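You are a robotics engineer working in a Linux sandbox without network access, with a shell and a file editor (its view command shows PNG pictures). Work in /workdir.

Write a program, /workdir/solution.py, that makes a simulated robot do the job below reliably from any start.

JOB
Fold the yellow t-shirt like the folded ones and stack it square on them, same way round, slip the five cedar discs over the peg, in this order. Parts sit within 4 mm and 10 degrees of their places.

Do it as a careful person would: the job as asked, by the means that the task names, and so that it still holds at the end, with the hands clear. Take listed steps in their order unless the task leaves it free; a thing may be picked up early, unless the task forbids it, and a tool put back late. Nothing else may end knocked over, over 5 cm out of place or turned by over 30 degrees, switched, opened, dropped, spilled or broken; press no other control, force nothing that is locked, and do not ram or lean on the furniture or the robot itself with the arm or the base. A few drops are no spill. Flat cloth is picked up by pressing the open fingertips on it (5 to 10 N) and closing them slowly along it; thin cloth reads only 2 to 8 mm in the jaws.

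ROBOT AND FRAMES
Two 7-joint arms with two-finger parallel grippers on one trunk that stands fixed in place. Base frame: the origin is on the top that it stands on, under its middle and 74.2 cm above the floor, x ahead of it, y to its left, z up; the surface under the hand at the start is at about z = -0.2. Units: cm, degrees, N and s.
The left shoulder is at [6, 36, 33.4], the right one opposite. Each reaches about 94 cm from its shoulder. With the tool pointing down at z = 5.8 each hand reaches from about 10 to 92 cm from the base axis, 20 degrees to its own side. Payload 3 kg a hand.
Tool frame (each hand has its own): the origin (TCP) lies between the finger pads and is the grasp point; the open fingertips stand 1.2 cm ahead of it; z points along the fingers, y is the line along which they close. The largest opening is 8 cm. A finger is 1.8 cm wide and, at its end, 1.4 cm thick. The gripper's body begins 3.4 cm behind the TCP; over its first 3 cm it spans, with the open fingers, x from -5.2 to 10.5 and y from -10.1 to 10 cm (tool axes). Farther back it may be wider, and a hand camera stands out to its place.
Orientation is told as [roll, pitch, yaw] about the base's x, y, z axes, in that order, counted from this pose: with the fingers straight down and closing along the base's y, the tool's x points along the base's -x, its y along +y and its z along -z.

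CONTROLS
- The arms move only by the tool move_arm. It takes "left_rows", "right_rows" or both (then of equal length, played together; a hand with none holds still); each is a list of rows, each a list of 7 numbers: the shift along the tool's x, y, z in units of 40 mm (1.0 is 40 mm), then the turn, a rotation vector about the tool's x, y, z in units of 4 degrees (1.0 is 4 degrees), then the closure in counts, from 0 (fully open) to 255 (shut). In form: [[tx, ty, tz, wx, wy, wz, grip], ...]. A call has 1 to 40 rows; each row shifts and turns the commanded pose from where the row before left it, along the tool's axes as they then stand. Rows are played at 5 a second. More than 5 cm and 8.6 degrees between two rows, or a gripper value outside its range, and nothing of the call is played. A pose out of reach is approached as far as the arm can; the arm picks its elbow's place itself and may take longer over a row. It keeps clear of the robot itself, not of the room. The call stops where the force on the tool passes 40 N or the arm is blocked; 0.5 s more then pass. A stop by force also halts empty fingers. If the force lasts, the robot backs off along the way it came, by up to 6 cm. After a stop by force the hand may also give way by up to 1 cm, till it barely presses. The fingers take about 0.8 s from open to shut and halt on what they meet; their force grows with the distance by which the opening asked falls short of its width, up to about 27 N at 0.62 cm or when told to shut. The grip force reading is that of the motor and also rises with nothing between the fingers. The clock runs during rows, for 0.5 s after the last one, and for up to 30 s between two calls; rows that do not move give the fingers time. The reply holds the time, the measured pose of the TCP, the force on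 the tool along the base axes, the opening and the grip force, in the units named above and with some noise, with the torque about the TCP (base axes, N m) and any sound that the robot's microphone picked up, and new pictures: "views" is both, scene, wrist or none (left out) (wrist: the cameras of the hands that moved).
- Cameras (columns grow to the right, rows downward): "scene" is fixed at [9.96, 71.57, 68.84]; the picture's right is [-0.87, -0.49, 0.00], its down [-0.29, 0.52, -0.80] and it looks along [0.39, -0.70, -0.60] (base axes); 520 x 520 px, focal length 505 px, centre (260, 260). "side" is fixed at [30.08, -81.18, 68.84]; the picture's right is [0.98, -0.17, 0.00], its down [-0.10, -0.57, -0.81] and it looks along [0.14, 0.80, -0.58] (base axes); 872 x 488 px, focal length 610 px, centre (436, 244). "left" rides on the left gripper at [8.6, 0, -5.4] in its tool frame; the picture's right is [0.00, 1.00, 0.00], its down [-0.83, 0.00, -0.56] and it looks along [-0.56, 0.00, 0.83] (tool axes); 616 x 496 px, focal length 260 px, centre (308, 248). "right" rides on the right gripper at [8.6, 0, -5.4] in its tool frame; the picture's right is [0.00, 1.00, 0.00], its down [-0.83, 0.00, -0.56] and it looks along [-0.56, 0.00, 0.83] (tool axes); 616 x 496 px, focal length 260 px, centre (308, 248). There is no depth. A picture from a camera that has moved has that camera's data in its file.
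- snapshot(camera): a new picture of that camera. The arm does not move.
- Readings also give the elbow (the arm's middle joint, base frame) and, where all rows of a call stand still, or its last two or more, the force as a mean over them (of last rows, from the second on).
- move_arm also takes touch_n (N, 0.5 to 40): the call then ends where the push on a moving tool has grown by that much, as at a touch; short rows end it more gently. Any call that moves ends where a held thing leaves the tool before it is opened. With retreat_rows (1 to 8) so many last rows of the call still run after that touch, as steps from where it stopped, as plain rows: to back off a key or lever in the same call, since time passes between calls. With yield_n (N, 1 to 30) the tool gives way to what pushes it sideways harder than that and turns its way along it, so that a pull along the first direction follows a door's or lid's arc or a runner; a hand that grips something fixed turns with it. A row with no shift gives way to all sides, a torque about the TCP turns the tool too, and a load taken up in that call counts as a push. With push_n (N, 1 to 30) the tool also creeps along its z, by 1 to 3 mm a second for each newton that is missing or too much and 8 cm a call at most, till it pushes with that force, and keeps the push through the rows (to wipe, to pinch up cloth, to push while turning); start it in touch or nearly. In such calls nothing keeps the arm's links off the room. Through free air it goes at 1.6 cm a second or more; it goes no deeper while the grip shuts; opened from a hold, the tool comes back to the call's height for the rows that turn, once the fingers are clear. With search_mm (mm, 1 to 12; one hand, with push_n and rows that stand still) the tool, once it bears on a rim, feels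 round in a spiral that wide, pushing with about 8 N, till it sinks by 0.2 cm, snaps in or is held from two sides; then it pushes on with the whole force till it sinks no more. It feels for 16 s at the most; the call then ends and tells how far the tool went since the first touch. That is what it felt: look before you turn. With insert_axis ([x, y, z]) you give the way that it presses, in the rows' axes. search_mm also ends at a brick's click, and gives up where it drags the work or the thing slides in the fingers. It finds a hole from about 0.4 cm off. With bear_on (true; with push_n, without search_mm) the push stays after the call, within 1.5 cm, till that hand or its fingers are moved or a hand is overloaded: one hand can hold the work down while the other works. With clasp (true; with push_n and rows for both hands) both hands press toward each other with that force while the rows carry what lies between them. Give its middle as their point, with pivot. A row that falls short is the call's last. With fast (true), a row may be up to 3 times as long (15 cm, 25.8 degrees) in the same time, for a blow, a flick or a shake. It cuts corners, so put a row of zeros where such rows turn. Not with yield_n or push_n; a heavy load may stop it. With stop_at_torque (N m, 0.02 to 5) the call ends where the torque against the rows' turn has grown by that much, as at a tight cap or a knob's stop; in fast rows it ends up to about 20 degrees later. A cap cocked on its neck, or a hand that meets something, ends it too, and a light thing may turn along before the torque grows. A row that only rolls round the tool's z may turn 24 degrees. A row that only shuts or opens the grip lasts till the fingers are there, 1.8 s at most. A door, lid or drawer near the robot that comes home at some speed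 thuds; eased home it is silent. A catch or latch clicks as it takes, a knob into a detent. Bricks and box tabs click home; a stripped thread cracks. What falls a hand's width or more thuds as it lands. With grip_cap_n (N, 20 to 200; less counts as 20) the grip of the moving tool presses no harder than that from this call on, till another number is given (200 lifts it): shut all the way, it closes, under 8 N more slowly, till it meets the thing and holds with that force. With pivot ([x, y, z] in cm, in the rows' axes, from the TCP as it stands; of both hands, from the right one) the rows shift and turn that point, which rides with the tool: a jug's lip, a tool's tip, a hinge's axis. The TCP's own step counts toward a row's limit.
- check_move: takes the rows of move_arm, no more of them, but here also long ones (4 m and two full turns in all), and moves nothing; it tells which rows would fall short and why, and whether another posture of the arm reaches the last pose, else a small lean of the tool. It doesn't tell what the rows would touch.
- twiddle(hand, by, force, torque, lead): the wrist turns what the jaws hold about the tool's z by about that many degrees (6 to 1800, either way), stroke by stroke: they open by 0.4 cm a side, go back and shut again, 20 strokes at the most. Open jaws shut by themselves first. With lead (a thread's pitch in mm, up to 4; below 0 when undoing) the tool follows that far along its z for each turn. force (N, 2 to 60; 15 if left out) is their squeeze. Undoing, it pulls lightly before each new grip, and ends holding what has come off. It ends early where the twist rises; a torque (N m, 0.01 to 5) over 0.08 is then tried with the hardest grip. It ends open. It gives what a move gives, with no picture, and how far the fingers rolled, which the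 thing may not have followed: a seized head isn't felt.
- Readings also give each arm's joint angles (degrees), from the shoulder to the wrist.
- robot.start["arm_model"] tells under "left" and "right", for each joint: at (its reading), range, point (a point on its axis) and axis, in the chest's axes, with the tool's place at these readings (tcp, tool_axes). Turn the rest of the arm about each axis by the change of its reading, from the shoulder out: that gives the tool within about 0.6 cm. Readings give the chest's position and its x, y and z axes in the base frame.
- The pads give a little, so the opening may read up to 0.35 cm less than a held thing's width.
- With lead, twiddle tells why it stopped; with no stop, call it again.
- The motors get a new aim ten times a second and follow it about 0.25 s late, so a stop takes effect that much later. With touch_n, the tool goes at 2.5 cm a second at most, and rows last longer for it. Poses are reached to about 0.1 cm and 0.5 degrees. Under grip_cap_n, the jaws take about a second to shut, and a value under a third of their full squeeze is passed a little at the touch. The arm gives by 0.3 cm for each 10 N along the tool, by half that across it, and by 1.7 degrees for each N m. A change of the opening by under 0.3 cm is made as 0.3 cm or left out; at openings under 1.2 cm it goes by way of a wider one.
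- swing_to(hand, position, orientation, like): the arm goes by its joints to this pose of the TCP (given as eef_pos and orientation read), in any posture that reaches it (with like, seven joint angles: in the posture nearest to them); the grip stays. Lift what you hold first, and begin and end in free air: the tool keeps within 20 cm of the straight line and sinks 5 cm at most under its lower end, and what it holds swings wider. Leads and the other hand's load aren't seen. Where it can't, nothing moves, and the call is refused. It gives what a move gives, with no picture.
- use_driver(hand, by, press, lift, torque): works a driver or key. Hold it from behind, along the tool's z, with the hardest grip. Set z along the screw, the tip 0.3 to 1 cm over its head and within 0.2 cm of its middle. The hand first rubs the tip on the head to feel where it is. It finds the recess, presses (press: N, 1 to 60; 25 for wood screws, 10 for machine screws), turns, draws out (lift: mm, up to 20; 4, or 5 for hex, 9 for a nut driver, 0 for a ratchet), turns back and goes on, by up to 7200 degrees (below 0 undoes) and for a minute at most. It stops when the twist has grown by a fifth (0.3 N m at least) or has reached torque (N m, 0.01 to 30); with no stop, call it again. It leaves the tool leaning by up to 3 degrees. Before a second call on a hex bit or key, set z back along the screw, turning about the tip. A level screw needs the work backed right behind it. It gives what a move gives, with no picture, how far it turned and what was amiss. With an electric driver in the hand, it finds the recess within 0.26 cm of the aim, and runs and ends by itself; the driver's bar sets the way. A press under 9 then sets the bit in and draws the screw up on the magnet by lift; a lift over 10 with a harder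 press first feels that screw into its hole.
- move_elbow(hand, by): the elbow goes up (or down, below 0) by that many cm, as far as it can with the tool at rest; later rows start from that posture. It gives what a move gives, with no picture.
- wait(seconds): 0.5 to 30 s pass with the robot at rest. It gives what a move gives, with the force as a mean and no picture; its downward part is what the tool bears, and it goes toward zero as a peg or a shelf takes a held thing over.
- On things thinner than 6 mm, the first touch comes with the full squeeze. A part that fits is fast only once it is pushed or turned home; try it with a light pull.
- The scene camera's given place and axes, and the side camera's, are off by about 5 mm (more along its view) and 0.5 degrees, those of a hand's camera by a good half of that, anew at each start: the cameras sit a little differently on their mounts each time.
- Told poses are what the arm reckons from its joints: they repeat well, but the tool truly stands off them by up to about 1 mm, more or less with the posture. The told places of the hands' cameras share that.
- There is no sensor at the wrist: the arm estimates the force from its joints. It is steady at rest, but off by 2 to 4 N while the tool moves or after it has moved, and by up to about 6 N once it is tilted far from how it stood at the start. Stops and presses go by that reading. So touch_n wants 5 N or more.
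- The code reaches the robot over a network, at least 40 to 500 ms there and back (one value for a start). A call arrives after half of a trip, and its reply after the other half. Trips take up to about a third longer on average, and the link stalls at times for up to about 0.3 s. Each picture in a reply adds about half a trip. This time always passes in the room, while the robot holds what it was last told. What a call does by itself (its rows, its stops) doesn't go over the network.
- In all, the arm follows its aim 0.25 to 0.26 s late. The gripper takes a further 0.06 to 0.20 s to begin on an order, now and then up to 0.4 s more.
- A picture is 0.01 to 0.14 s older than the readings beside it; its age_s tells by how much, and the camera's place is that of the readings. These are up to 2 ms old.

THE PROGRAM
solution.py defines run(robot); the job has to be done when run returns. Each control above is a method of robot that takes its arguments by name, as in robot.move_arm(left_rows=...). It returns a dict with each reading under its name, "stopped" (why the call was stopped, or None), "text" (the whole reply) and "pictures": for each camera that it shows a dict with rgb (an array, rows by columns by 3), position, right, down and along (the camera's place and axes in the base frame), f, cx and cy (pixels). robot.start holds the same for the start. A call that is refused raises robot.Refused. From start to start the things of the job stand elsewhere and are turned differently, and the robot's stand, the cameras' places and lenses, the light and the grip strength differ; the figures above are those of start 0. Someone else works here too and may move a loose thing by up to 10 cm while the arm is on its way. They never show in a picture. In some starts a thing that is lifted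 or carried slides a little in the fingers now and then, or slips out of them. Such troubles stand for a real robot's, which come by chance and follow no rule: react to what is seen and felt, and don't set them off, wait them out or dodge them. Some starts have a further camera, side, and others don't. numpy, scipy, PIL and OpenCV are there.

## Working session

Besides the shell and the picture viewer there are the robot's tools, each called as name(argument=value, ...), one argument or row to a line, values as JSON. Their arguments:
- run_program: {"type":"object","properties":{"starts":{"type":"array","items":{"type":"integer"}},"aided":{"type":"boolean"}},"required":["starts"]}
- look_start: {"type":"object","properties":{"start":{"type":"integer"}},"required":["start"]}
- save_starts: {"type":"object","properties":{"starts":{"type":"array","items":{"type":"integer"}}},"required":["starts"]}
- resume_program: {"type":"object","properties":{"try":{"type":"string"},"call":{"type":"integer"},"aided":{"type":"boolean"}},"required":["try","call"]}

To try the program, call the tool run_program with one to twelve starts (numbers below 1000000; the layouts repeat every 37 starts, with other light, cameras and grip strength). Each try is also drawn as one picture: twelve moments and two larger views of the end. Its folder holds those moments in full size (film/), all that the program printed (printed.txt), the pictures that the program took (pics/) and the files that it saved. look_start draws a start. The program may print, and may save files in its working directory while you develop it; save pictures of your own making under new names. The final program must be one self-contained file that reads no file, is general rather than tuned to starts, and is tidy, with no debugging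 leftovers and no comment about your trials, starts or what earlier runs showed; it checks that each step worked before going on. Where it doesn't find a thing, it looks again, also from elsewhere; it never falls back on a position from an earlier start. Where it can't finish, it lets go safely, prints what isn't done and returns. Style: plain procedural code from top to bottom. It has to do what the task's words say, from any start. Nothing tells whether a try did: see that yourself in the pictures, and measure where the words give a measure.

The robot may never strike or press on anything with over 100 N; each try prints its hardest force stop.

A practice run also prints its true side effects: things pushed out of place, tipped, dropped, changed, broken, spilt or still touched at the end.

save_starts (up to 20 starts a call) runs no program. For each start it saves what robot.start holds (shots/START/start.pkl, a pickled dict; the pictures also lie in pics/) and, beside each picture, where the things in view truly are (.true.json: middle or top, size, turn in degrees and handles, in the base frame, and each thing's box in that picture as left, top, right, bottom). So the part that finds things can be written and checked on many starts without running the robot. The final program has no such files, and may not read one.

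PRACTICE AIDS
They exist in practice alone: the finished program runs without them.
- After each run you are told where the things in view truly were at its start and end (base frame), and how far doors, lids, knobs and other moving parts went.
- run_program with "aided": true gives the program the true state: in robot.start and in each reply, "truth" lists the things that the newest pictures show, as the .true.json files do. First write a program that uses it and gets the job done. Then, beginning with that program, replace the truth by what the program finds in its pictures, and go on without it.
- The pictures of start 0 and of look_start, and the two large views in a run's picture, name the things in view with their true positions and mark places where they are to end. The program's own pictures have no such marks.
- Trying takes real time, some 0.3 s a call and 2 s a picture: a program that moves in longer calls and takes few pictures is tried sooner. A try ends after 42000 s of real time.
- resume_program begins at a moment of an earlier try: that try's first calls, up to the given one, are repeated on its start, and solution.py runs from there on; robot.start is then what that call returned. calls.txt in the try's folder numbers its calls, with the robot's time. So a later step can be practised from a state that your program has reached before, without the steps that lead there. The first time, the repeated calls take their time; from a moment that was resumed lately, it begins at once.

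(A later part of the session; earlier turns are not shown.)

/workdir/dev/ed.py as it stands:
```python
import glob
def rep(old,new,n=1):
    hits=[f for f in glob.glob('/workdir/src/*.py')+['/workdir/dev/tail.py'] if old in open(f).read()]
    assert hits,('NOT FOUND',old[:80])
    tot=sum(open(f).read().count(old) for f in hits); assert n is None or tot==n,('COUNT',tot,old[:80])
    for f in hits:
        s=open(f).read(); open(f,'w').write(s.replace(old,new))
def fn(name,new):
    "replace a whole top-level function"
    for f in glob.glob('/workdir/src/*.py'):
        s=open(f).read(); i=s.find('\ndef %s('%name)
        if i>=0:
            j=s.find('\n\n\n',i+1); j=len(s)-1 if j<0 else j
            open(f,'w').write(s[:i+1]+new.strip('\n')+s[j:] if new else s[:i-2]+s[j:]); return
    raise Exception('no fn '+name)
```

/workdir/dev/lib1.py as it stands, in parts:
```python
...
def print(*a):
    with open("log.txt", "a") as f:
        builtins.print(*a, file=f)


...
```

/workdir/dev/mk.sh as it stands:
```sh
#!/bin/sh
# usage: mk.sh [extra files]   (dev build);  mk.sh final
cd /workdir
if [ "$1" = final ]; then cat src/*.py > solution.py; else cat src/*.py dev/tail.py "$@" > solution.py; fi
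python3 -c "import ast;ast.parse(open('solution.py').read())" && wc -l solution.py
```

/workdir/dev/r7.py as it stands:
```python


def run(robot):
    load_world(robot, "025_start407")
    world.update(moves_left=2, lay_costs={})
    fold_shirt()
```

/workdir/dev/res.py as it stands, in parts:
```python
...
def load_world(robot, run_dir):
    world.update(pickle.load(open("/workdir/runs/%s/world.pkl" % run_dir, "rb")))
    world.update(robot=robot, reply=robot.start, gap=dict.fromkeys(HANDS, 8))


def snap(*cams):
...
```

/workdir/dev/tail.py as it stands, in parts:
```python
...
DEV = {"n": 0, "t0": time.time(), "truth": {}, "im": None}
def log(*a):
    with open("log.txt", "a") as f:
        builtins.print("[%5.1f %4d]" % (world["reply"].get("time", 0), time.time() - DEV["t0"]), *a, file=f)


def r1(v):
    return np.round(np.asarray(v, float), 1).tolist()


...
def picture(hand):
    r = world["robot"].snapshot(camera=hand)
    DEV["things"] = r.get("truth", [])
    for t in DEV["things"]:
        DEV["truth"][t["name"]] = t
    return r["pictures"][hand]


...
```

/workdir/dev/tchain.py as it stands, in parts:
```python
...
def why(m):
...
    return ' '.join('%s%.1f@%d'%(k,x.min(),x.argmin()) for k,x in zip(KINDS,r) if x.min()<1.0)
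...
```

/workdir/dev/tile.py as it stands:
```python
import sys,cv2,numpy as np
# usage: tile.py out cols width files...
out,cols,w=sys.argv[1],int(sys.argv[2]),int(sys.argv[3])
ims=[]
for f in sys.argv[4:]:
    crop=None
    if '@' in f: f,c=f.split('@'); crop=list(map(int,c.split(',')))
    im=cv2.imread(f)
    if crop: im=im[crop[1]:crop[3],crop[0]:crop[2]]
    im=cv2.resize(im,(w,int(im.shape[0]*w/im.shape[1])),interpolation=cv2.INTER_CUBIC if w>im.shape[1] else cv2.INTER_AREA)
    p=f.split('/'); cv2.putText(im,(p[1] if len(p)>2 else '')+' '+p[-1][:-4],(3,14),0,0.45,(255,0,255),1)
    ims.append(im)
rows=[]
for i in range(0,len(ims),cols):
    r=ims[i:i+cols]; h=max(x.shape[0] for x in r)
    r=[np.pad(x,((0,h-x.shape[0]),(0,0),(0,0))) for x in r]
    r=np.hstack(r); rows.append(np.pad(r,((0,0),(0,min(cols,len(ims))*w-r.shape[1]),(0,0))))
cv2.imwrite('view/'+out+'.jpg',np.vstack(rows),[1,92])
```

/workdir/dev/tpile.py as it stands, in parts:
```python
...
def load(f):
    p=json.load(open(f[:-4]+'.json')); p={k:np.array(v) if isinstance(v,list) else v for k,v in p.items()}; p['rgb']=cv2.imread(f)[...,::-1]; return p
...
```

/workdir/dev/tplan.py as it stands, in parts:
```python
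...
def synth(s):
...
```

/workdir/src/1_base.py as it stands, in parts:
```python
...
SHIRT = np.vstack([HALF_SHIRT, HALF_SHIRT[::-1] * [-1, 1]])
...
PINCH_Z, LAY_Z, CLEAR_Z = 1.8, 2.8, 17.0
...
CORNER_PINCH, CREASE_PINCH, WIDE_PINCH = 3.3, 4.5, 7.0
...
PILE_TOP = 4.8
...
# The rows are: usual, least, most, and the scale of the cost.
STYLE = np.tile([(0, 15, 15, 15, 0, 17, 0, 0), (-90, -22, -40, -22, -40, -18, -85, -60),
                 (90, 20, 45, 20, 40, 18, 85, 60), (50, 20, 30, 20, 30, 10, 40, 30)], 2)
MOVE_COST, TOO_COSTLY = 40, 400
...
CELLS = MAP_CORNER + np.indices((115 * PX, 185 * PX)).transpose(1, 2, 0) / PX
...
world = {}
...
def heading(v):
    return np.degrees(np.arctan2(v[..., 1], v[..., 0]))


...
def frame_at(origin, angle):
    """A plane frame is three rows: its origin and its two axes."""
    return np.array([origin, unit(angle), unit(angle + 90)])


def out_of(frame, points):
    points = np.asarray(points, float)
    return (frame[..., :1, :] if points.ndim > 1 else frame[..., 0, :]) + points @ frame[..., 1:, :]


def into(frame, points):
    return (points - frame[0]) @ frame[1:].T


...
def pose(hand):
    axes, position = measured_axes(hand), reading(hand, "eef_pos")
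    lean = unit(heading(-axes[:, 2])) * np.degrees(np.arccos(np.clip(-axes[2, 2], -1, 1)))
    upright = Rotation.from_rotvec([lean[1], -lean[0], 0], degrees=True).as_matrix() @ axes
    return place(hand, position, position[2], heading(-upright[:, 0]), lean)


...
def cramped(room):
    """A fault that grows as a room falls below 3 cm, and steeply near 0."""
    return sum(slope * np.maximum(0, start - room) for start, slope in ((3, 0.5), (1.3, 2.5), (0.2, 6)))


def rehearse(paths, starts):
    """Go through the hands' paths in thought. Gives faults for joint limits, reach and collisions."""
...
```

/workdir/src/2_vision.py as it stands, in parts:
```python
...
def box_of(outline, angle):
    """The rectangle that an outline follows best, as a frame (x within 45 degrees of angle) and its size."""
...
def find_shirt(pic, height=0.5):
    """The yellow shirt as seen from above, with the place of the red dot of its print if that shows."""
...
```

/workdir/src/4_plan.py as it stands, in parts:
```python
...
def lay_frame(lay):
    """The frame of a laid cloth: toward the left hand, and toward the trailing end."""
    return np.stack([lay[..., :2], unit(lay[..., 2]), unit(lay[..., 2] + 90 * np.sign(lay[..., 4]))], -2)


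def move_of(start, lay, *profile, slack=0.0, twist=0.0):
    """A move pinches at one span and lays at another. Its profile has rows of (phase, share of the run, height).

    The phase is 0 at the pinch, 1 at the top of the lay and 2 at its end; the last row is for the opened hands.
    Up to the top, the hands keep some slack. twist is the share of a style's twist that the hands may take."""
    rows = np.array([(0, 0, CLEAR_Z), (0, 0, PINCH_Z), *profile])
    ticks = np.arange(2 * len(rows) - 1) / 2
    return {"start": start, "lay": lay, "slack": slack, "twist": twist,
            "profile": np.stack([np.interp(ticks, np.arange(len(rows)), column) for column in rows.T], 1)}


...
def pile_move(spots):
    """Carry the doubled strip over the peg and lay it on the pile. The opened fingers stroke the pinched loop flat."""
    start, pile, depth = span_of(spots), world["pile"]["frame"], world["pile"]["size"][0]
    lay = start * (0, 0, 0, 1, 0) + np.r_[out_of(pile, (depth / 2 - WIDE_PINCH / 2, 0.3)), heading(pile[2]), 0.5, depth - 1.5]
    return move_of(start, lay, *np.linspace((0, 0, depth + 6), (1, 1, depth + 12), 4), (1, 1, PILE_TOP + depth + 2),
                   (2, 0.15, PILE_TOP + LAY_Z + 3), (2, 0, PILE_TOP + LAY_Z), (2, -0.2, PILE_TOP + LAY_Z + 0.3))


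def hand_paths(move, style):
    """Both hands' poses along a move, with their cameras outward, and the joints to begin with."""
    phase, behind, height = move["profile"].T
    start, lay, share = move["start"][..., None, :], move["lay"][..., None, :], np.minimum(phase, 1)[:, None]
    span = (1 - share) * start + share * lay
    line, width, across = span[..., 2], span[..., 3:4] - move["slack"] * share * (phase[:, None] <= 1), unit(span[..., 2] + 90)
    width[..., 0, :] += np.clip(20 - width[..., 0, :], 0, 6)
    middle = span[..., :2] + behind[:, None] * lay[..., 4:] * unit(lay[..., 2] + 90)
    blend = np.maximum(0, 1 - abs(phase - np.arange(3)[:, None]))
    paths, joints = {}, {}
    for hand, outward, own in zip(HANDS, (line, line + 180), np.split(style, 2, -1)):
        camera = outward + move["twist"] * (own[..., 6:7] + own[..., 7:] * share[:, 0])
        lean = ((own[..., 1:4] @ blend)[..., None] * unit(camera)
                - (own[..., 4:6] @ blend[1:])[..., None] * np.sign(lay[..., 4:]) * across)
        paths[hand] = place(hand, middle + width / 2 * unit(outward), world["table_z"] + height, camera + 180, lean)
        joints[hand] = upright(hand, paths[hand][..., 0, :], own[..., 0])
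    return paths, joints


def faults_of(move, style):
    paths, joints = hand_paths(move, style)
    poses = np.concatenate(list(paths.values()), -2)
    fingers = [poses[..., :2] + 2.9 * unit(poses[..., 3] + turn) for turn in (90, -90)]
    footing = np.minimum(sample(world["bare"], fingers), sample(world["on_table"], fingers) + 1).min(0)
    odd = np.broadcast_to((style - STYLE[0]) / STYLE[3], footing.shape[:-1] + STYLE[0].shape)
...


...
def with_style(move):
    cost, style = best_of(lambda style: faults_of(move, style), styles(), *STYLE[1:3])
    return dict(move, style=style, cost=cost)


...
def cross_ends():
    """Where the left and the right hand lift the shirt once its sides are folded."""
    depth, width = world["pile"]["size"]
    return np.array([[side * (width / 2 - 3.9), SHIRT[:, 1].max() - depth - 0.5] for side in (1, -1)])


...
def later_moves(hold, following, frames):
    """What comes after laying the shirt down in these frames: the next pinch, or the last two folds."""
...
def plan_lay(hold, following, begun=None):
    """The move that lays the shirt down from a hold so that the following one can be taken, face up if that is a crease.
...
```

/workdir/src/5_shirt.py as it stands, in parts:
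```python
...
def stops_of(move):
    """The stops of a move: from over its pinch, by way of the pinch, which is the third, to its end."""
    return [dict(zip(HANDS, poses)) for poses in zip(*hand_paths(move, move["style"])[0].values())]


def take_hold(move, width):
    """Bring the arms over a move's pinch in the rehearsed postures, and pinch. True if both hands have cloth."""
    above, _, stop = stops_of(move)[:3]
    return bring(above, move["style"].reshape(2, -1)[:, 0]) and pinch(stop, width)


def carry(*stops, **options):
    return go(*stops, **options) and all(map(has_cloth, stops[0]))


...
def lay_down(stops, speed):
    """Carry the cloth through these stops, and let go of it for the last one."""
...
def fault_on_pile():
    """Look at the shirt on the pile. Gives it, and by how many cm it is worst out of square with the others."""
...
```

```bash
cd /workdir; cut -c1-200 runs/029_start407/log.txt; cp runs/025_start407/world.pkl runs/029_start407/; python3 dev/zoom.py z 4 029:407:1,2,3,4; grep snapshot runs/029_start407/calls.txt | tail -7
```

```text
[219.0    3] look o01 area 1295 CUT (0.85, 2.5)
[221.7    5] look o02 area 1300 whole (0.85, 2.5)
[221.7    6]    fit 0.34 face 1
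[251.4   61]    closed [0.3]
[251.4   61]    pinch True [('right', 0.3, 36.9, 1.4, 5.5)]
[261.3  117]    trail_out None
[269.0  126] look o03 area 564 whole (0.38, 7.2)
[269.0  126]    fit 1.31 face 0
[281.6  159]    closed [0.35]
[281.6  159]    pinch True [('right', 0.35, 31.7, 1.3, 6.5)]
[295.4  243]    trail_out None
32 71.4 s snapshot
47 115.7 s snapshot
63 166.7 s snapshot
78 214.6 s snapshot
81 219.4 s snapshot
83 222.1 s snapshot
95 269.4 s snapshotTraceback (most recent call last):
  File "/workdir/dev/zoom.py", line 10, in <module>
    pic,t=pickle.load(open(d+'/o%02d.pkl'%int(n),'rb'))
                      ~~~~^^^^^^^^^^^^^^^^^^^^^^^^^^^^
FileNotFoundError: [Errno 2] No such file or directory: '/workdir/runs/029_start407/o04.pkl'
```

View /workdir/view/z.jpg

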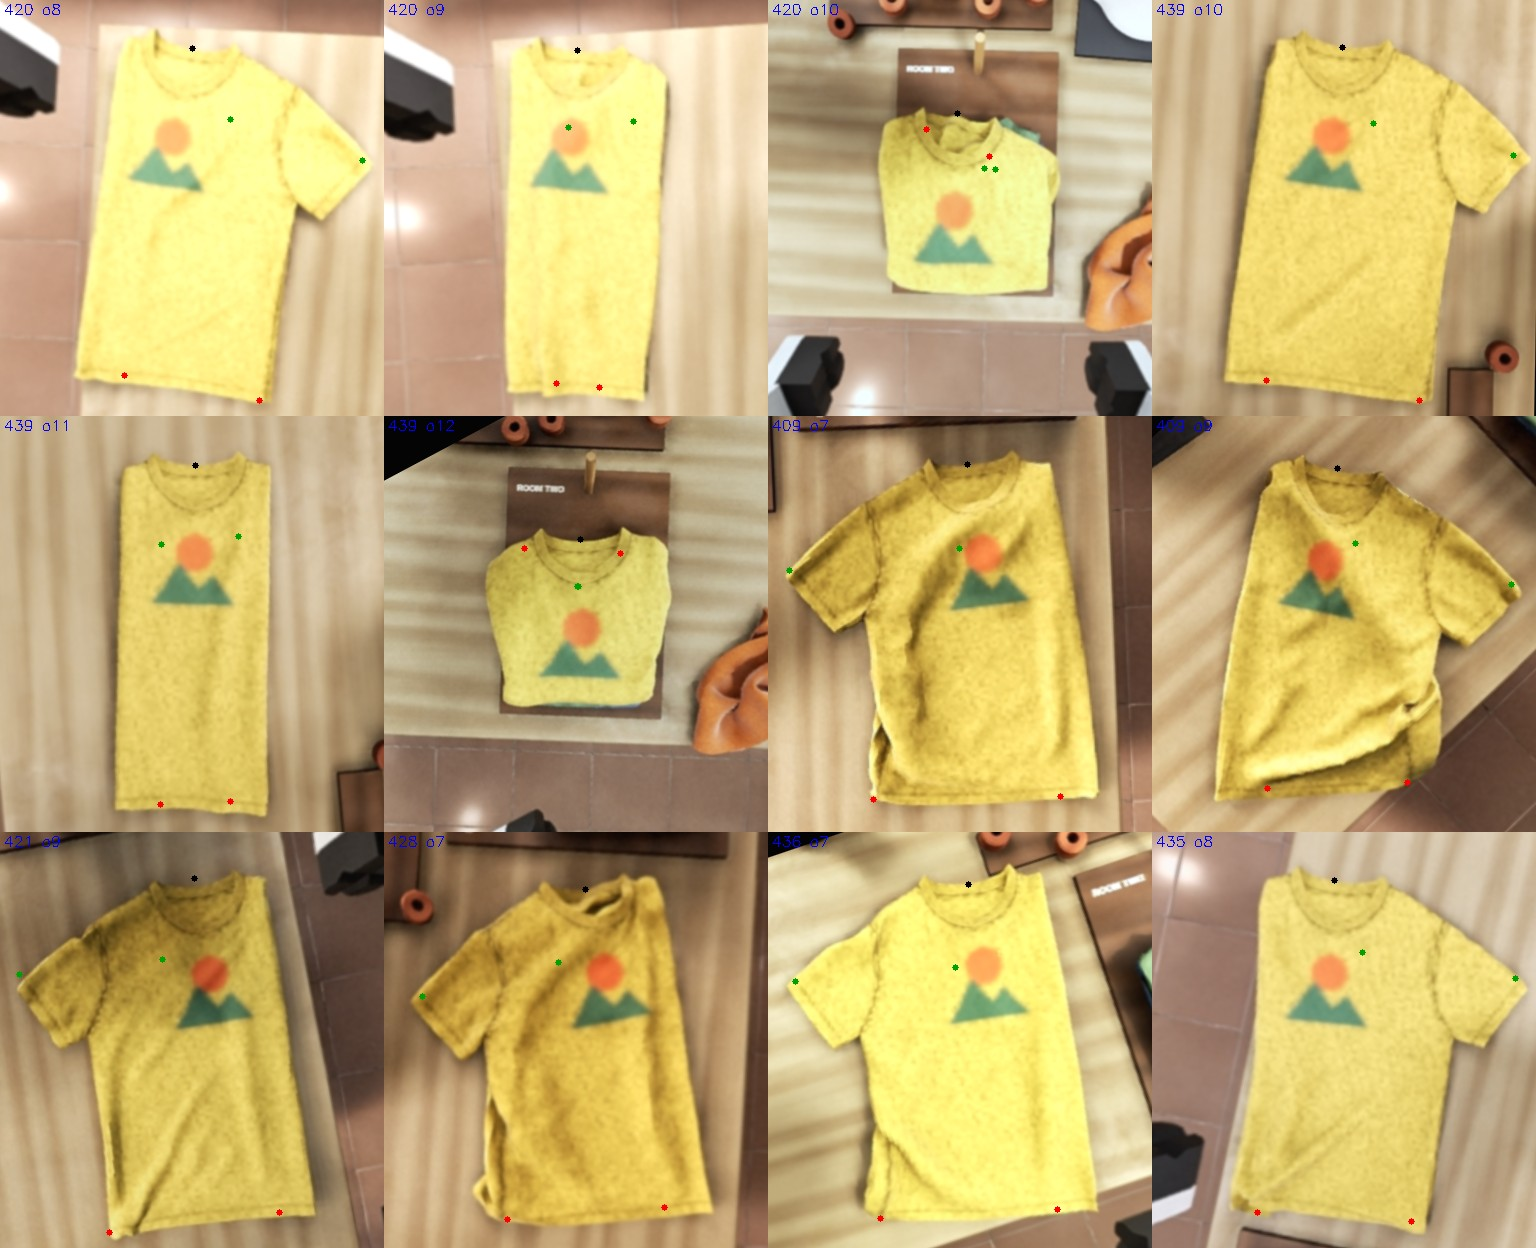

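```bash
cd /workdir && cat dev/tpile.py dev/tchain.py dev/tplan.py | head -120
```

```text
exec(open('/workdir/dev/tplan.py').read().split("if __name__")[0])
import json
def load(f):
    p=json.load(open(f[:-4]+'.json')); p={k:np.array(v) if isinstance(v,list) else v for k,v in p.items()}; p['rgb']=cv2.imread(f)[...,::-1]; return p
if __name__=='__main__':
  ims=[]
  for d in sorted(glob.glob('/workdir/runs/024_start*')+glob.glob('/workdir/runs/022_start*')):
    w=pickle.load(open(d+'/world.pkl','rb')); out=[]
    for f in sorted(glob.glob(d+'/pics/*_left.png'))[1:4]:
        world['table_z']=w['table_z']; pic=load(f); p=find_pile(pic)
        out.append(p and '%5.1f %s %s'%(wrap(heading(p['frame'][1])-heading(w['work'][1])),p['size'].round(1),'' if p['whole'] else 'CUT'))
        if p and abs(p['size']-(22.2,18.6)).max()>1.3:
            rgb=np.clip(top_view(pic,4.2)[0],0,255).astype('uint8')[...,::-1].copy(); rgb[p['mask']&~ndimage.binary_erosion(p['mask'])]=(0,0,255)
            c=((w['pile']['frame'][0]-MAP_CORNER)*PX)[::-1]; ims.append(cv2.getRectSubPix(rgb,(200,200),tuple(map(float,c)))[::-1,::-1])
    print(d[-12:],out)
  if ims: cv2.imwrite('/workdir/view/out.jpg',np.hstack(ims[:8]))
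# ideal chain simulation
exec(open('/workdir/dev/tplan.py').read().split("if __name__")[0])
KINDS=['Llim','Lreach','Lpole','Lself','Lhand','Rlim','Rreach','Rpole','Rself','Rhand','arms','Ltip','Rtip']
def why(m):
    f=faults_of(m,m['style'])[:-16].reshape(13,-1); r=np.where(f<.85,3-2*f,(4.75-f)/3)
    return ' '.join('%s%.1f@%d'%(k,x.min(),x.argmin()) for k,x in zip(KINDS,r) if x.min()<1.0)
def laid(move,hold):
    fr=lay_frame(move['lay']); held=held_points(hold)
    F=frame_at(held.mean(0),heading(held[0]-held[1])); sg=np.sign(into(F,np.array([0,19.]))[1])
    face=sg*np.sign(move['lay'][4]); h=held*(face,1)
    turn=heading(fr[1])-heading(h[0]-h[1]); origin=out_of(frame_at(out_of(fr,(0,-1)),turn),-h.mean(0))
    n=-np.sign(move['lay'][4])*unit(heading(h[0]-h[1])+90)
    lie=np.r_[origin,turn,heading(n),(h.mean(0)-(0,21))@n+(1.5 if hold[0]!='crease' else 0)]
    c=into(frame_at(lie[:2],lie[2]),CELLS); mask=(np.maximum(in_shirt(c),in_shirt(mirrored(lie,c)))>0)&(past_crease(lie,c)<0)
    return dict(mask=mask,depth=depth_in(mask),outline=outline_of(mask),dot=None),lie,int(face)
if __name__=='__main__':
  for s in map(int,sys.argv[1:]):
    T=synth(s); t=time.time()
    q=place('right',world['work'][0],1.5,20); world['reply']={'right_eef_pos':q[:3],'right_orientation':[0,0,20],'right_joint angles':postures('right',upright('right',q),q[None])[0]}
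    _,hi,lo=[x['right'] for x in plan_trail('right')]; sp=np.array([lo[:2]+44*unit(lo[3]),lo[:2]]); print('trail',hi.round(),lo.round())
    m0=best_move([(0,('sleeves',1,1),sp)])
    print('== %d'%s,T[0].round(),round(heading(T[1])),'sleeves %d'%m0['cost'],m0['lay'][[0,1,2,4]].round().astype(int),why(m0),'%.0fs %d plans'%(time.time()-t,len(world['lay_costs'])))
    for order in (1,-1):
        m,hold,out=m0,('sleeves',1,order),[]
        for k in range(7):
            shirt,lie,face=laid(m,hold); face_of=lambda *a:face
            m=best_move(holds_on(shirt,lie))
            if m is None: out.append('NONE'); break
            hold=m['hold']; out.append('%s%+d%s %d (%d>%d%s) %s'%(hold[0][:4],hold[1],'LR'[hold[2]<0],m['cost'],m['start'][2],m['lay'][2],'oi'[int(m['lay'][4]<0)],why(m)))
            if hold[0]=='crease':
                for mm in later_moves(hold,None,lay_frame(m['lay'])):
                    mm=with_style(mm); out.append('%d %s'%(mm['cost'],why(mm)))
                break
        print('   ','| '.join(out),'%.0fs'%(time.time()-t),flush=True)
# offline: synthetic world for each layout
import os; os.environ['OPENBLAS_NUM_THREADS']=os.environ['OMP_NUM_THREADS']='1'
import sys,glob,time,pickle
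exec(''.join(open(f).read() for f in sorted(glob.glob('/workdir/src/*.py'))))
LAY=pickle.load(open('/workdir/dev/lay.pkl','rb'))
def synth(s):
    wb=LAY[s]['washing board']; T=frame_at(wb['centre'][:2],wb['yaw']-90); c=into(T,CELLS)
    box=lambda x0,x1,y0,y1:(c[...,0]>x0)&(c[...,0]<x1)&(c[...,1]>y0)&(c[...,1]<y1)
    things=box(-17.5,17.5,-12.5,11.5)|box(-27,-19.5,-23,11)|box(0,21,16,38); stack=box(-8,16.3,-10.6,9.6)
    bare=~things
    for x,y,radius,foot,top in POSTS: bare &= (CELLS[..., 0] > x + min(radius, 9)) | (abs(CELLS[..., 1] - y) > radius)
    on=np.minimum(21.5-c[...,0],c[...,1]+73)
    world.update(table_z=-.4,on_table=on,bare=depth_in(bare),free=np.minimum(on,depth_in(bare)),obstacles=dict(low=(depth_in(things),3.),pile=(depth_in(stack),5.)),work=frame_at(out_of(T,(1.5,-41.5)),wb['yaw']-90),pile=dict(frame=frame_at(out_of(T,(4.2,-.5)),wb['yaw']-89),size=np.array([22,18.5])),peg=np.r_[out_of(T,(-14.4,0)),9.2],lay_costs={},missed=0)
    return T
if __name__=='__main__':
  for s in map(int,sys.argv[1:]):
    T=synth(s); t=time.time(); out=[]
    for order in (1,-1):
      for side in (1,-1):
        p=plan_lay(('crease',side,order),None)
        out.append('%s%+d %4d %s'%('LR'[order<0],side,min(p['cost'],9999),p['lay'][[0,1,2,4]].round().astype(int)))
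    print(s,T[0].round(),round(heading(T[1])),' | '.join(out),'%.0fs'%(time.time()-t),flush=True)
```

```bash
cd /workdir && cat > /tmp/t2.py <<'E'
exec(open('/workdir/dev/tchain.py').read().split("if __name__=='__main__':\n  for s in map(int,sys.argv[1:]):\n    T=synth(s); t=time.time()\n")[0])
for s in sys.argv[1:]:
    world.update(pickle.load(open('/workdir/runs/025_start%s/world.pkl'%s,'rb'))); t=time.time()
    print('==',s,world['pile']['frame'][0].round())
    for hold in [('crease',1,1),('crease',-1,-1),('crease',-1,1)]:
        m=plan_lay(hold,None); out=[]
        for mm in later_moves(hold,None,lay_frame(m['lay'])):
            mm=with_style(mm); out.append('%d %s'%(mm['cost'],why(mm)))
        print(hold,round(m['cost']),m['lay'].round(),why(m),out,mm['style'].round().astype(int).tolist(),'%.0f'%(time.time()-t))
E
python3 /tmp/t2.py 407 424 413
```

```text
== 407 [55. 22.]
('crease', 1, 1) 2610 [ 46.   2. 156.  40.  31.] Llim0.1@8 Lhand-0.2@6 arms0.0@1 Ltip-1.2@6 ['0 ', '2 '] [-1, 11, 6, 14, 3, 17, 1, -1, 1, 8, 5, 20, 3, 2, -1, -1] 4
('crease', -1, -1) 2972 [ 68. -11.  85.  40.  32.]  ['33 Ltip0.4@12', '13 arms0.7@4'] [-1, 20, 15, 15, 2, 17, 0, 0, 90, 20, 16, 20, 1, 2, 1, 0] 9
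('crease', -1, 1) 3815 [ 41. -32. 134.  40. -32.]  ['0 ', '3 '] [11, 8, 14, 10, 2, 12, 5, -5, 7, 6, 12, 20, -2, 3, 8, 0] 13
== 424 [62. 22.]
('crease', 1, 1) 1527 [ 50.   2. 159.  40.  31.] Lhand0.1@6 Ltip-1.2@6 ['0 ', '2 '] [1, 13, 15, 13, 1, 16, 0, 0, 8, 12, 14, 20, -1, 5, 1, 0] 4
('crease', -1, -1) 144 [61. -7. 92. 40. 27.] Ltip-1.2@6 ['4 ', '14 arms0.6@4'] [-15, 20, 4, 9, 8, 17, 0, 0, 90, 20, 20, 20, 4, 5, 0, 0] 12
('crease', -1, 1) 1617 [ 39. -18. 105.  40. -31.]  ['0 ', '2 '] [-2, 11, 11, 11, -1, 17, 0, 0, 0, 8, 11, 20, -1, 4, 0, 0] 15
== 413 [41. -1.]
('crease', 1, 1) 277 [ 50. -27. 130.  40.  28.] Ltip-1.2@6 Rtip-1.2@6 ['4 ', '1 '] [7, 20, 15, 15, 0, 17, 1, 1, -12, 0, 14, 14, 3, 17, 0, 0] 5
('crease', -1, -1) 124 [ 53. -39.  80.  40.  36.] Ltip-1.2@6 ['2 ', '12 arms0.6@4'] [-23, 20, 27, 5, 13, 14, -1, 0, 5, 20, 24, 20, -9, 17, -1, 1] 11
('crease', -1, 1) 1037 [ 42. -39. 158.  40. -27.] arms0.7@6 Rtip-1.2@6 ['318 Lhand0.8@2 Rtip-3.3@2', '0 '] [5, 16, 13, 14, 1, 17, 0, 0, 9, 4, 14, 13, -1, 17, 0, 0] 16
```

```bash
cd /workdir && cat > /tmp/e3.py <<'E'
import sys; sys.path.insert(0,'/workdir/dev')
from ed import *
rep('''    return np.concatenate([rehearse(paths, joints), cramped(np.maximum(footing, 0.7 * (poses[..., 2] - world["table_z"] - 3.2))), odd], -1)''',
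'''    aloft = np.interp(poses[..., 2] - world["table_z"], (PINCH_Z, LAY_Z, PILE_TOP + LAY_Z), (-2, 0.9, 3))
    return np.concatenate([rehearse(paths, joints), cramped(np.maximum(footing, aloft)), odd], -1)''')
rep('''STYLE = np.tile([(0, 15, 15, 15, 0, 17, 0, 0), (-90, -22, -40, -22, -40, -18, -85, -60),
                 (90, 20, 45, 20, 40, 18, 85, 60),''','''STYLE = np.tile([(0, 15, 15, 15, 0, 0, 0, 0), (-90, -22, -40, -22, -40, -32, -85, -60),
                 (90, 20, 45, 20, 40, 12, 85, 60),''')
rep('def move_of(start, lay, *profile, slack=0.0, twist=0.0):','def move_of(start, lay, *profile, slack=0.0, twist=0.0, bow=17.0):')
rep('''twist is the share of a style's twist that the hands may take."""''','''twist is the share of a style's twist that the hands may take,
    and bow is their usual forward lean at the end."""''')
rep('"twist": twist,\n','"twist": twist, "bow": bow,\n')
rep('(own[..., 4:6] @ blend[1:])','((own[..., 4:6] + (0, move["bow"])) @ blend[1:])')
rep('(2, -0.2, PILE_TOP + LAY_Z + 0.3))','(2, -0.2, PILE_TOP + LAY_Z + 0.3), bow=0)')
E
python3 /tmp/e3.py; python3 /tmp/t2.py 407 424 413 | cut -c1-150;  dev/mk.sh dev/res.py dev/r7.py
```

```text
== 407 [55. 22.]
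('crease', 1, 1) 1 [ 62. -12. 103.  40.  37.]  ['0 ', '0 '] [3, 10, 15, 15, 1, 0, 1, -1, 0, 14, 14, 15, 0, -3, 1, 1] 2
('crease', -1, -1) 12 [ 59. -22.  81.  40.  36.]  ['0 ', '6 arms0.9@4'] [-2, 20, 11, 10, 3, 0, 1, -2, 72, 20, 15, 18, 0, -2, 0, -2] 7
('crease', -1, 1) 1 [ 42. -32. 133.  40. -36.]  ['0 ', '0 '] [4, 15, 8, 8, -6, -3, 1, -5, 9, 7, 11, 13, -4, -4, -5, -3] 8
== 424 [62. 22.]
('crease', 1, 1) 2 [ 54.  -5. 132.  40.  36.]  ['0 ', '0 '] [-1, 14, 15, 15, 1, 0, -1, 1, 2, 14, 14, 18, 0, -1, 1, 1] 2
('crease', -1, -1) 9 [ 65. -20.  78.  40.  35.]  ['0 ', '4 '] [-9, 20, 12, 16, 8, 1, -5, 5, 73, 20, 15, 14, 2, -4, 8, 3] 6
('crease', -1, 1) 2 [ 39. -20. 107.  40. -37.]  ['0 ', '0 '] [1, 14, 12, 13, 0, 0, -1, -1, 0, 7, 11, 18, 1, -1, 0, 0] 7
== 413 [41. -1.]
('crease', 1, 1) 106 [ 51. -24. 111.  40.  32.] Lhand0.9@6 Ltip0.9@6 Rtip0.9@6 ['10 Ltip0.9@12', '3 '] [26, 14, 12, 12, -2, 1, 19, 11, -17, -1, 15, 7,
('crease', -1, -1) 18 [ 50. -41.  79.  40.  33.] Ltip0.9@6 ['1 ', '8 arms0.8@4'] [-12, 20, 29, 11, 7, 0, 2, 4, -4, 20, 23, 12, -3, 0, 0, -1] 10
('crease', -1, 1) 1147 [ 40. -43. 148.  40. -29.] arms0.2@0 Rtip0.9@6 ['583 Rtip-6.4@2', '9 Llim0.7@2'] [25, 20, 8, 13, -5, 0, -11, -7, -7, 19, 6, 9, 
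1736 solution.py
```

resume_program(
  try="025_start407",
  call=79,
  aided=true,
)

```text
start 407: the program ran to its end; ended at 366 s after 53 calls; force stops 0; side effects: none; picture: runs/030_start407/film.png
truly, at the start (base frame, cm): yellow t-shirt middle [60.0, -36.0, 2.5], its own corners (two of the hem, then the upper outer ends) [[56.8, -37.1, 0.3], [59.3, -37.8, -0.4], [65.7, -44.7, -0.4], [57.5, -26.0, -0.4]], the middle of its top edge [64.4, -34.4, -0.4], 21% lying open; cedar disc middle [30.3, -2.8, 0.9], turned 84.0 degrees; cedar disc middle [28.7, 7.2, 1.1], turned 96.0 degrees; cedar disc middle [28.0, 13.8, 1.1], turned 96.0 degrees; cedar disc middle [27.4, 20.4, 1.1], turned 96.0 degrees; cedar disc middle [22.7, 29.6, 0.8], turned 67.0 degrees; folded green t-shirt middle [55.0, 21.5, 3.4], turned 97.0 degrees; folded blue t-shirt middle [55.0, 22.4, 1.3], turned 94.0 degrees; washing board middle [50.8, 21.6, 4.3], turned 96.0 degrees; orange towel middle [59.0, 49.4, 2.0], its own corners [[58.5, 57.5, 0.0], [49.4, 46.6, 0.9], [68.5, 45.3, -0.2], [55.1, 55.1, 4.8]], 24% lying open; cedar board middle [28.0, 13.8, -0.1], turned 96.0 degrees
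truly, at the end (base frame, cm): yellow t-shirt middle [57.2, 21.9, 5.6], its own corners (two of the hem, then the upper outer ends) [[50.6, 13.3, 4.6], [48.3, 28.8, 4.8], [49.9, 24.6, 5.6], [50.6, 20.0, 5.1]], the middle of its top edge [45.9, 19.9, 4.6], 33% lying open; cedar disc middle [31.5, -3.3, 0.7], turned 74.0 degrees; cedar disc middle [28.6, 7.2, 1.1], turned 96.0 degrees; cedar disc middle [28.0, 13.8, 1.1], turned 96.0 degrees; cedar disc middle [27.3, 20.4, 1.1], turned 96.0 degrees; cedar disc middle [22.7, 29.6, 0.8], turned 67.0 degrees; folded green t-shirt middle [55.0, 21.5, 3.4], turned 97.0 degrees; folded blue t-shirt middle [55.0, 22.4, 1.3], turned 94.0 degrees; washing board middle [50.8, 21.6, 4.3], turned 96.0 degrees; orange towel middle [59.0, 49.4, 2.0], its own corners [[58.5, 57.5, 0.0], [49.4, 46.6, 0.9], [68.5, 45.3, -0.2], [55.1, 55.1, 4.8]], 24% lying open
```

```bash
cd /workdir; cut -c1-200 runs/030_start407/log.txt; cp runs/025_start407/world.pkl runs/030_start407/; python3 dev/zoom.py z 4 030:407:2,3,4,5; grep snapshot runs/030_start407/calls.txt | tail -7
```

```text
[219.0    3] look o01 area 1295 CUT (0.85, 2.5)
[221.6    5] look o02 area 1301 whole (0.85, 2.5)
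[221.6    5]    fit 0.33 face 1
[221.6    9]  MOVE crease-1R cost 11 (112>86) run 36 Rlim1.3@10 [0, 15, 15, 10, 0, -1, 0, 0, 12, 15, 21, 16, 24, 1, 0, 0]
[242.3   44]    closed [0.33, 0.4]
[242.3   44]    pinch True [('left', 0.33, 30.3, 1.6, 6.9), ('right', 0.4, 31.0, 1.6, 6.0)]
[247.5   79]    stretched to 39.9 of 39.9 [[1.2, 0.4, -0.9], [-2.1, 2.1, 0.5]]
[263.4  129] look o03 area 1177 CUT (0.76, 2.7)
[266.1  131] look o04 area 1183 whole (0.76, 2.7)
[266.1  132]  MOVE fold cost 1 (85>85) run -17  [0, 9, 15, 8, 0, 0, 0, 0, -8, 15, 15, 17, 1, -2, -1, 0]
[271.8  136]    swung l [-7, 0, 7, 0, -2, 0, 1]  
[287.0  194]    closed [0.37, 0.33]
[287.0  194]    pinch True [('left', 0.37, 36.7, 1.6, 5.9), ('right', 0.33, 36.8, 1.6, 2.2)]
[294.3  239]    fold_second_side 176.10588131744558
[311.5  250] look o05 area 848 whole (0.55, 3.0)
[311.5  251]  MOVE fold cost 8 (175>96) run 21 arms0.8@4 [-5, 20, 7, 8, 7, -1, 3, -8, 73, 20, 17, 17, -1, -2, 0, -6]
[334.0  354]    closed [0.88, 0.7]
[335.5  373]    pinch True [('left', 0.88, 6.3, 1.8, 7.2), ('right', 0.7, 30.9, 1.9, 7.2)]
[351.7  568]    stack_on_pile True
[352.9  576]    remark: ['left hand short: row 1 (row 1: the arm would meet the other arm; short by 1.1 cm and 0.0 degrees)'] [2.84, 2.76] [[44, 39, -40, 113, 49, 44, -111], [18, 69, 37, 56, -25, 52, 
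[364.9  583] look o06 area 523 whole (0.33, 8.7)
[364.9  583] FINAL fault 5.4 at [1.3, 0.2] 2.5 size [24.4, 25.0] fill 0.86 {'top_z': 8.2} [[-5.7, -7.5], [-6.2, 8.2], [-5.1, 3.8], [-4.9, -0.8], [-9.6, -0.4]]
81 219.4 s snapshot
83 222.0 s snapshot
98 263.7 s snapshot
100 266.5 s snapshot
113 305.2 s snapshot
116 311.8 s snapshot
132 365.2 s snapshot
```

```bash
cd /workdir && python3 dev/zoom.py z 3 030:407:4,5,6 && python3 dev/tile.py st 1 1152 view/z.jpg runs/030_start407/final1.png; sed -n 113,132p runs/030_start407/calls.txt | tr '\n' ';'
```

```text
113 305.2 s snapshot;114 308.0 s swing_to;115 311.5 s swing_to;116 311.8 s snapshot;117 316.7 s swing_to;118 321.4 s swing_to;119 323.0 s move_arm;120 325.3 s move_arm;121 334.0 s move_arm;122 335.5 s move_arm;123 340.2 s move_arm;124 343.7 s move_arm;125 350.0 s move_arm;126 351.7 s move_arm;127 352.9 s move_arm;128 354.7 s move_arm;129 359.2 s swing_to;130 363.2 s swing_to;131 364.9 s move_arm;132 365.2 s snapshot;
```

View /workdir/view/st.jpg

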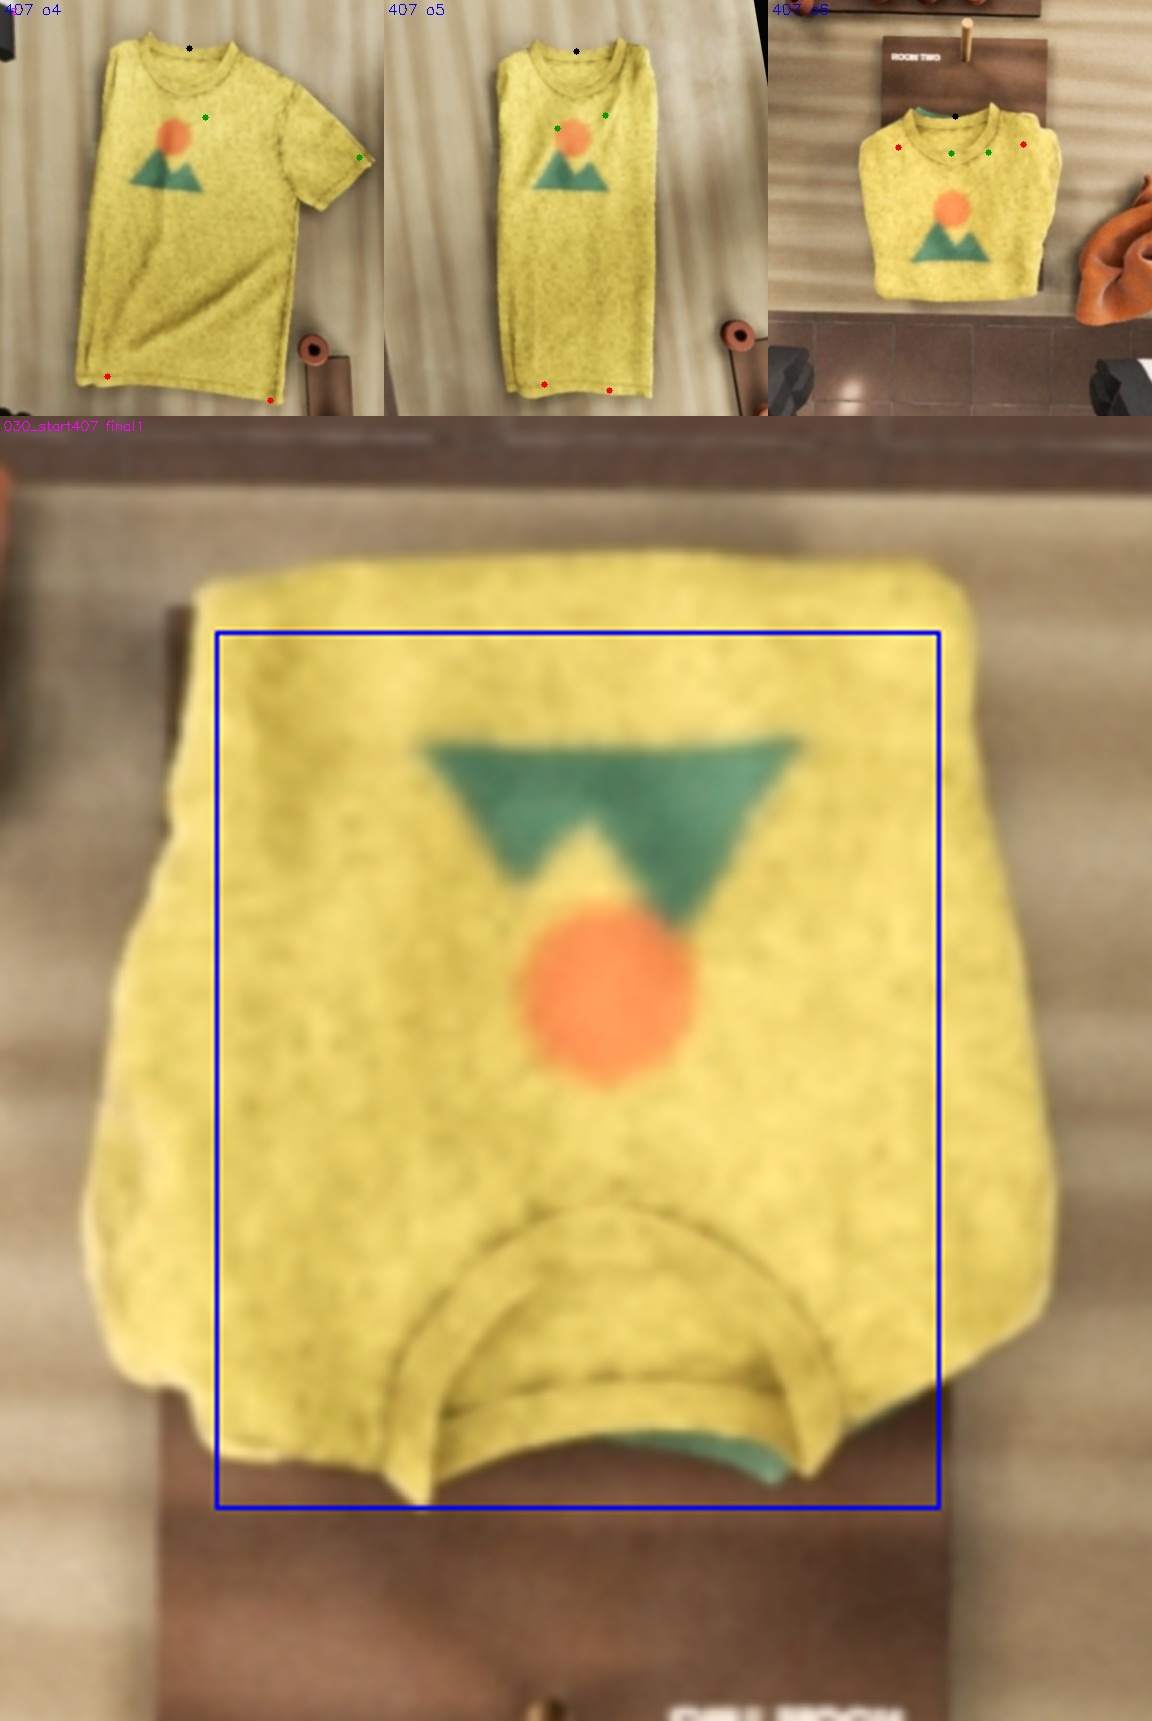

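```bash
cd /workdir && cat > dev/r8.py <<'E'


def pick(variants):
    for i in range(len(variants)):
        try:
            os.mkdir("/workdir/dev/lock/%d" % i)
            return variants[i]
        except FileExistsError:
            pass


def run(robot):
    V = pick(eval(open("/workdir/dev/variants.txt").read()))
    load_world(robot, "025_start407")
    log("VARIANT", V)
    shirt = find_shirt(picture("right"))
    c = CELLS[shirt["mask"]].mean(0)
    strip, size = box_of(shirt["outline"], heading(shirt["dot"] - c) - 90)
    ends = cross_ends()
    ends[:, 0] = np.array([1, -1]) * V.get("half", abs(ends[0, 0]))
    ends[:, 1] += V.get("up", 0)
    log("strip", r1(size), r1(ends))
    if abs(size[0] - 19.5) > 2:
        return
    for k, v in V.get("lean", {}).items():
        for o in (0, 8):
            STYLE[:3, k + o] = (v, v - 1, v + 1)
    move = with_style(pile_move(out_of(strip, ends - (0, SHIRT[:, 1].max() - size[1] / 2))))
    move["lay"][3] += V.get("wider", 0)
    stops = stops_of(move)
    if not take_hold(move, WIDE_PINCH):
        return
    def show(*cams):
        snap(*cams)
        t = DEV["truth"]["yellow t-shirt"]
        P = np.array(t["own_corners"] + [t["neck"]]); mid = (pose("left") + pose("right")) / 2
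        log("     rel", r1(np.c_[into(frame_at(mid[:2], heading(pose("left") - pose("right"))), P[:, :2]), P[:, 2] - mid[2]]))
    show("left", "right")
    carry(*stops[3:5])
    show("left", "right", "scene")
    carry(*stops[5:-8])
    show("left", "right", "scene")
    lay_down(stops[-8:], 14)
    fault_on_pile()
E
echo '[dict()]' > dev/variants.txt; rm -rf dev/lock; mkdir dev/lock; chmod 777 dev/lock; dev/mk.sh dev/res.py dev/r8.py
cat > dev/tflare.py <<'E'
import sys,pickle,glob,re,numpy as np,cv2
exec(''.join(open(f).read() for f in sorted(glob.glob('/workdir/src/*.py'))))
def widths(s,f,xs):
    c=into(f,CELLS[s['mask']]); return [(np.ptp(c[abs(c[:,0]-x)<.3,1])+.2).round(1).item() for x in xs]
for d in sorted(sum([glob.glob('/workdir/runs/%s_start*'%r) for r in sys.argv[1:]],[])):
    L=open(d+'/log.txt').read()
    for m in re.finditer(r'look o(\d+)[^\n]*\n[^\n]*FINAL',L):
        world.update(pickle.load(open(d+'/world.pkl','rb'))); n=int(m[1])
        pic,t=pickle.load(open(d+'/o%02d.pkl'%(n-1),'rb')); s=find_shirt(pic)
        f,size=box_of(s['outline'],heading(np.array(t['neck'][:2])-CELLS[s['mask']].mean(0)))
        a=into(f,np.array(t['own_corners'])[:,:2])[:,1]
        pic,t=pickle.load(open(d+'/o%02d.pkl'%n,'rb')); s2=find_shirt(pic,6)
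        f2,size2=box_of(s2['outline'],heading(-world['pile']['frame'][1]))
        b=into(f2,np.array(t['own_corners'])[:,:2])[:,1]
        st=pickle.load(open(d+'/m%02d.pkl'%(n-1),'rb'))['style'].round().astype(int).reshape(2,-1)[:,1:4].tolist()
        print(d[-12:],widths(s,f,(-19,-2,14)),'->',widths(s2,f2,(-9,-3,2,5)),'hem %.1f>%.1f sleeves %.1f>%.1f'%(a[0]-a[1],b[0]-b[1],a[3]-a[2],b[3]-b[2]),st)
E
python3 dev/tflare.py 024 025 030
```

```text
1774 solution.py
024_start407 [19.7, 17.8, 18.3] -> [19.4, 20.5, 21.2, 22.0] hem 8.0>9.0 sleeves -9.9>0.8 [[16, 17, 12], [15, 7, 15]]
024_start409 [16.4, 15.8, 17.9] -> [15.8, 17.9, 19.0, 19.1] hem 3.0>5.6 sleeves -5.2>-2.2 [[14, 9, 13], [5, 14, 14]]
024_start421 [18.8, 17.5, 18.2] -> [19.0, 19.7, 21.0, 22.1] hem 7.2>10.1 sleeves -9.3>-2.9 [[20, -11, -2], [20, 30, 14]]
024_start428 [17.3, 15.4, 17.9] -> [17.7, 19.4, 20.7, 21.1] hem 7.1>12.5 sleeves -7.9>-0.2 [[20, 14, 3], [20, 20, 15]]
024_start439 [18.4, 17.6, 18.4] -> [17.8, 19.0, 20.0, 21.0] hem 6.5>8.2 sleeves -10.1>-3.7 [[20, 44, 20], [20, 24, 12]]
025_start407 [18.1, 16.7, 17.9] -> [17.3, 21.2, 21.3, 20.4] hem 5.8>8.2 sleeves -4.9>-0.1 [[20, 13, 9], [20, 18, 20]]
025_start409 [16.3, 16.1, 18.5] -> [16.5, 17.6, 18.8, 18.8] hem 4.0>3.7 sleeves -4.5>1.6 [[15, 7, 14], [4, 15, 14]]
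025_start416 [16.5, 17.5, 17.9] -> [18.9, 19.6, 20.6, 21.0] hem 2.9>4.2 sleeves -6.1>-2.1 [[20, 42, 7], [20, 25, 8]]
025_start420 [17.4, 19.0, 19.4] -> [20.3, 20.7, 22.5, 22.7] hem 5.4>8.0 sleeves -8.0>1.3 [[20, 22, 11], [20, 24, 13]]
025_start421 [15.7, 17.0, 17.6] -> [18.9, 20.7, 21.8, 22.5] hem 4.4>9.7 sleeves -10.3>0.1 [[11, -15, -7], [9, 27, 18]]
025_start428 [18.5, 19.4, 18.7] -> [18.9, 19.3, 20.0, 19.7] hem 5.4>5.5 sleeves -5.0>-0.6 [[14, 10, 15], [3, 14, 15]]
025_start436 [18.5, 15.7, 16.8] -> [19.3, 20.6, 21.2, 21.3] hem 15.5>15.1 sleeves -6.9>-4.9 [[20, 13, 14], [20, 16, 14]]
025_start439 [19.3, 19.0, 18.8] -> [18.8, 21.0, 23.0, 22.8] hem 8.8>11.9 sleeves -9.6>-0.1 [[20, 33, 14], [20, 20, 14]]
030_start407 [18.7, 20.2, 19.9] -> [20.5, 22.9, 24.5, 25.3] hem 8.1>15.7 sleeves -6.1>4.7 [[20, 7, 8], [20, 17, 17]]
```

resume_program(
  try="030_start407",
  call=115,
  aided=true,
)

```text
start 407: the program ran to its end; ended at 371 s after 25 calls; force stops 0; side effects: none; picture: runs/031_start407/film.png
truly, at the start (base frame, cm): yellow t-shirt middle [60.0, -36.0, 2.5], its own corners (two of the hem, then the upper outer ends) [[56.8, -37.1, 0.3], [59.3, -37.8, -0.4], [65.7, -44.7, -0.4], [57.5, -26.0, -0.4]], the middle of its top edge [64.4, -34.4, -0.4], 21% lying open; cedar disc middle [30.3, -2.8, 0.9], turned 84.0 degrees; cedar disc middle [28.7, 7.2, 1.1], turned 96.0 degrees; cedar disc middle [28.0, 13.8, 1.1], turned 96.0 degrees; cedar disc middle [27.4, 20.4, 1.1], turned 96.0 degrees; cedar disc middle [22.7, 29.6, 0.8], turned 67.0 degrees; folded green t-shirt middle [55.0, 21.5, 3.4], turned 97.0 degrees; folded blue t-shirt middle [55.0, 22.4, 1.3], turned 94.0 degrees; washing board middle [50.8, 21.6, 4.3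], turned 96.0 degrees; orange towel middle [59.0, 49.4, 2.0], its own corners [[58.5, 57.5, 0.0], [49.4, 46.6, 0.9], [68.5, 45.3, -0.2], [55.1, 55.1, 4.8]], 24% lying open; cedar board middle [28.0, 13.8, -0.1], turned 96.0 degrees
truly, at the end (base frame, cm): yellow t-shirt middle [57.6, 22.0, 5.6], its own corners (two of the hem, then the upper outer ends) [[50.9, 13.0, 5.0], [49.1, 28.8, 5.1], [49.5, 25.1, 5.2], [50.8, 19.8, 5.0]], the middle of its top edge [45.9, 20.4, 4.6], 32% lying open; cedar disc middle [31.5, -3.3, 0.7], turned 74.0 degrees; cedar disc middle [28.6, 7.2, 1.1], turned 96.0 degrees; cedar disc middle [28.0, 13.8, 1.1], turned 96.0 degrees; cedar disc middle [27.3, 20.4, 1.1], turned 96.0 degrees; cedar disc middle [22.7, 29.6, 0.8], turned 67.0 degrees; folded green t-shirt middle [55.0, 21.5, 3.4], turned 97.0 degrees; folded blue t-shirt middle [55.0, 22.4, 1.3], turned 94.0 degrees; washing board middle [50.8, 21.6, 4.3], turned 96.0 degrees; orange towel middle [59.0, 49.4, 2.0], its own corners [[58.5, 57.5, 0.0], [49.4, 46.6, 0.9], [68.5, 45.3, -0.2], [55.1, 55.1, 4.8]], 24% lying open
```

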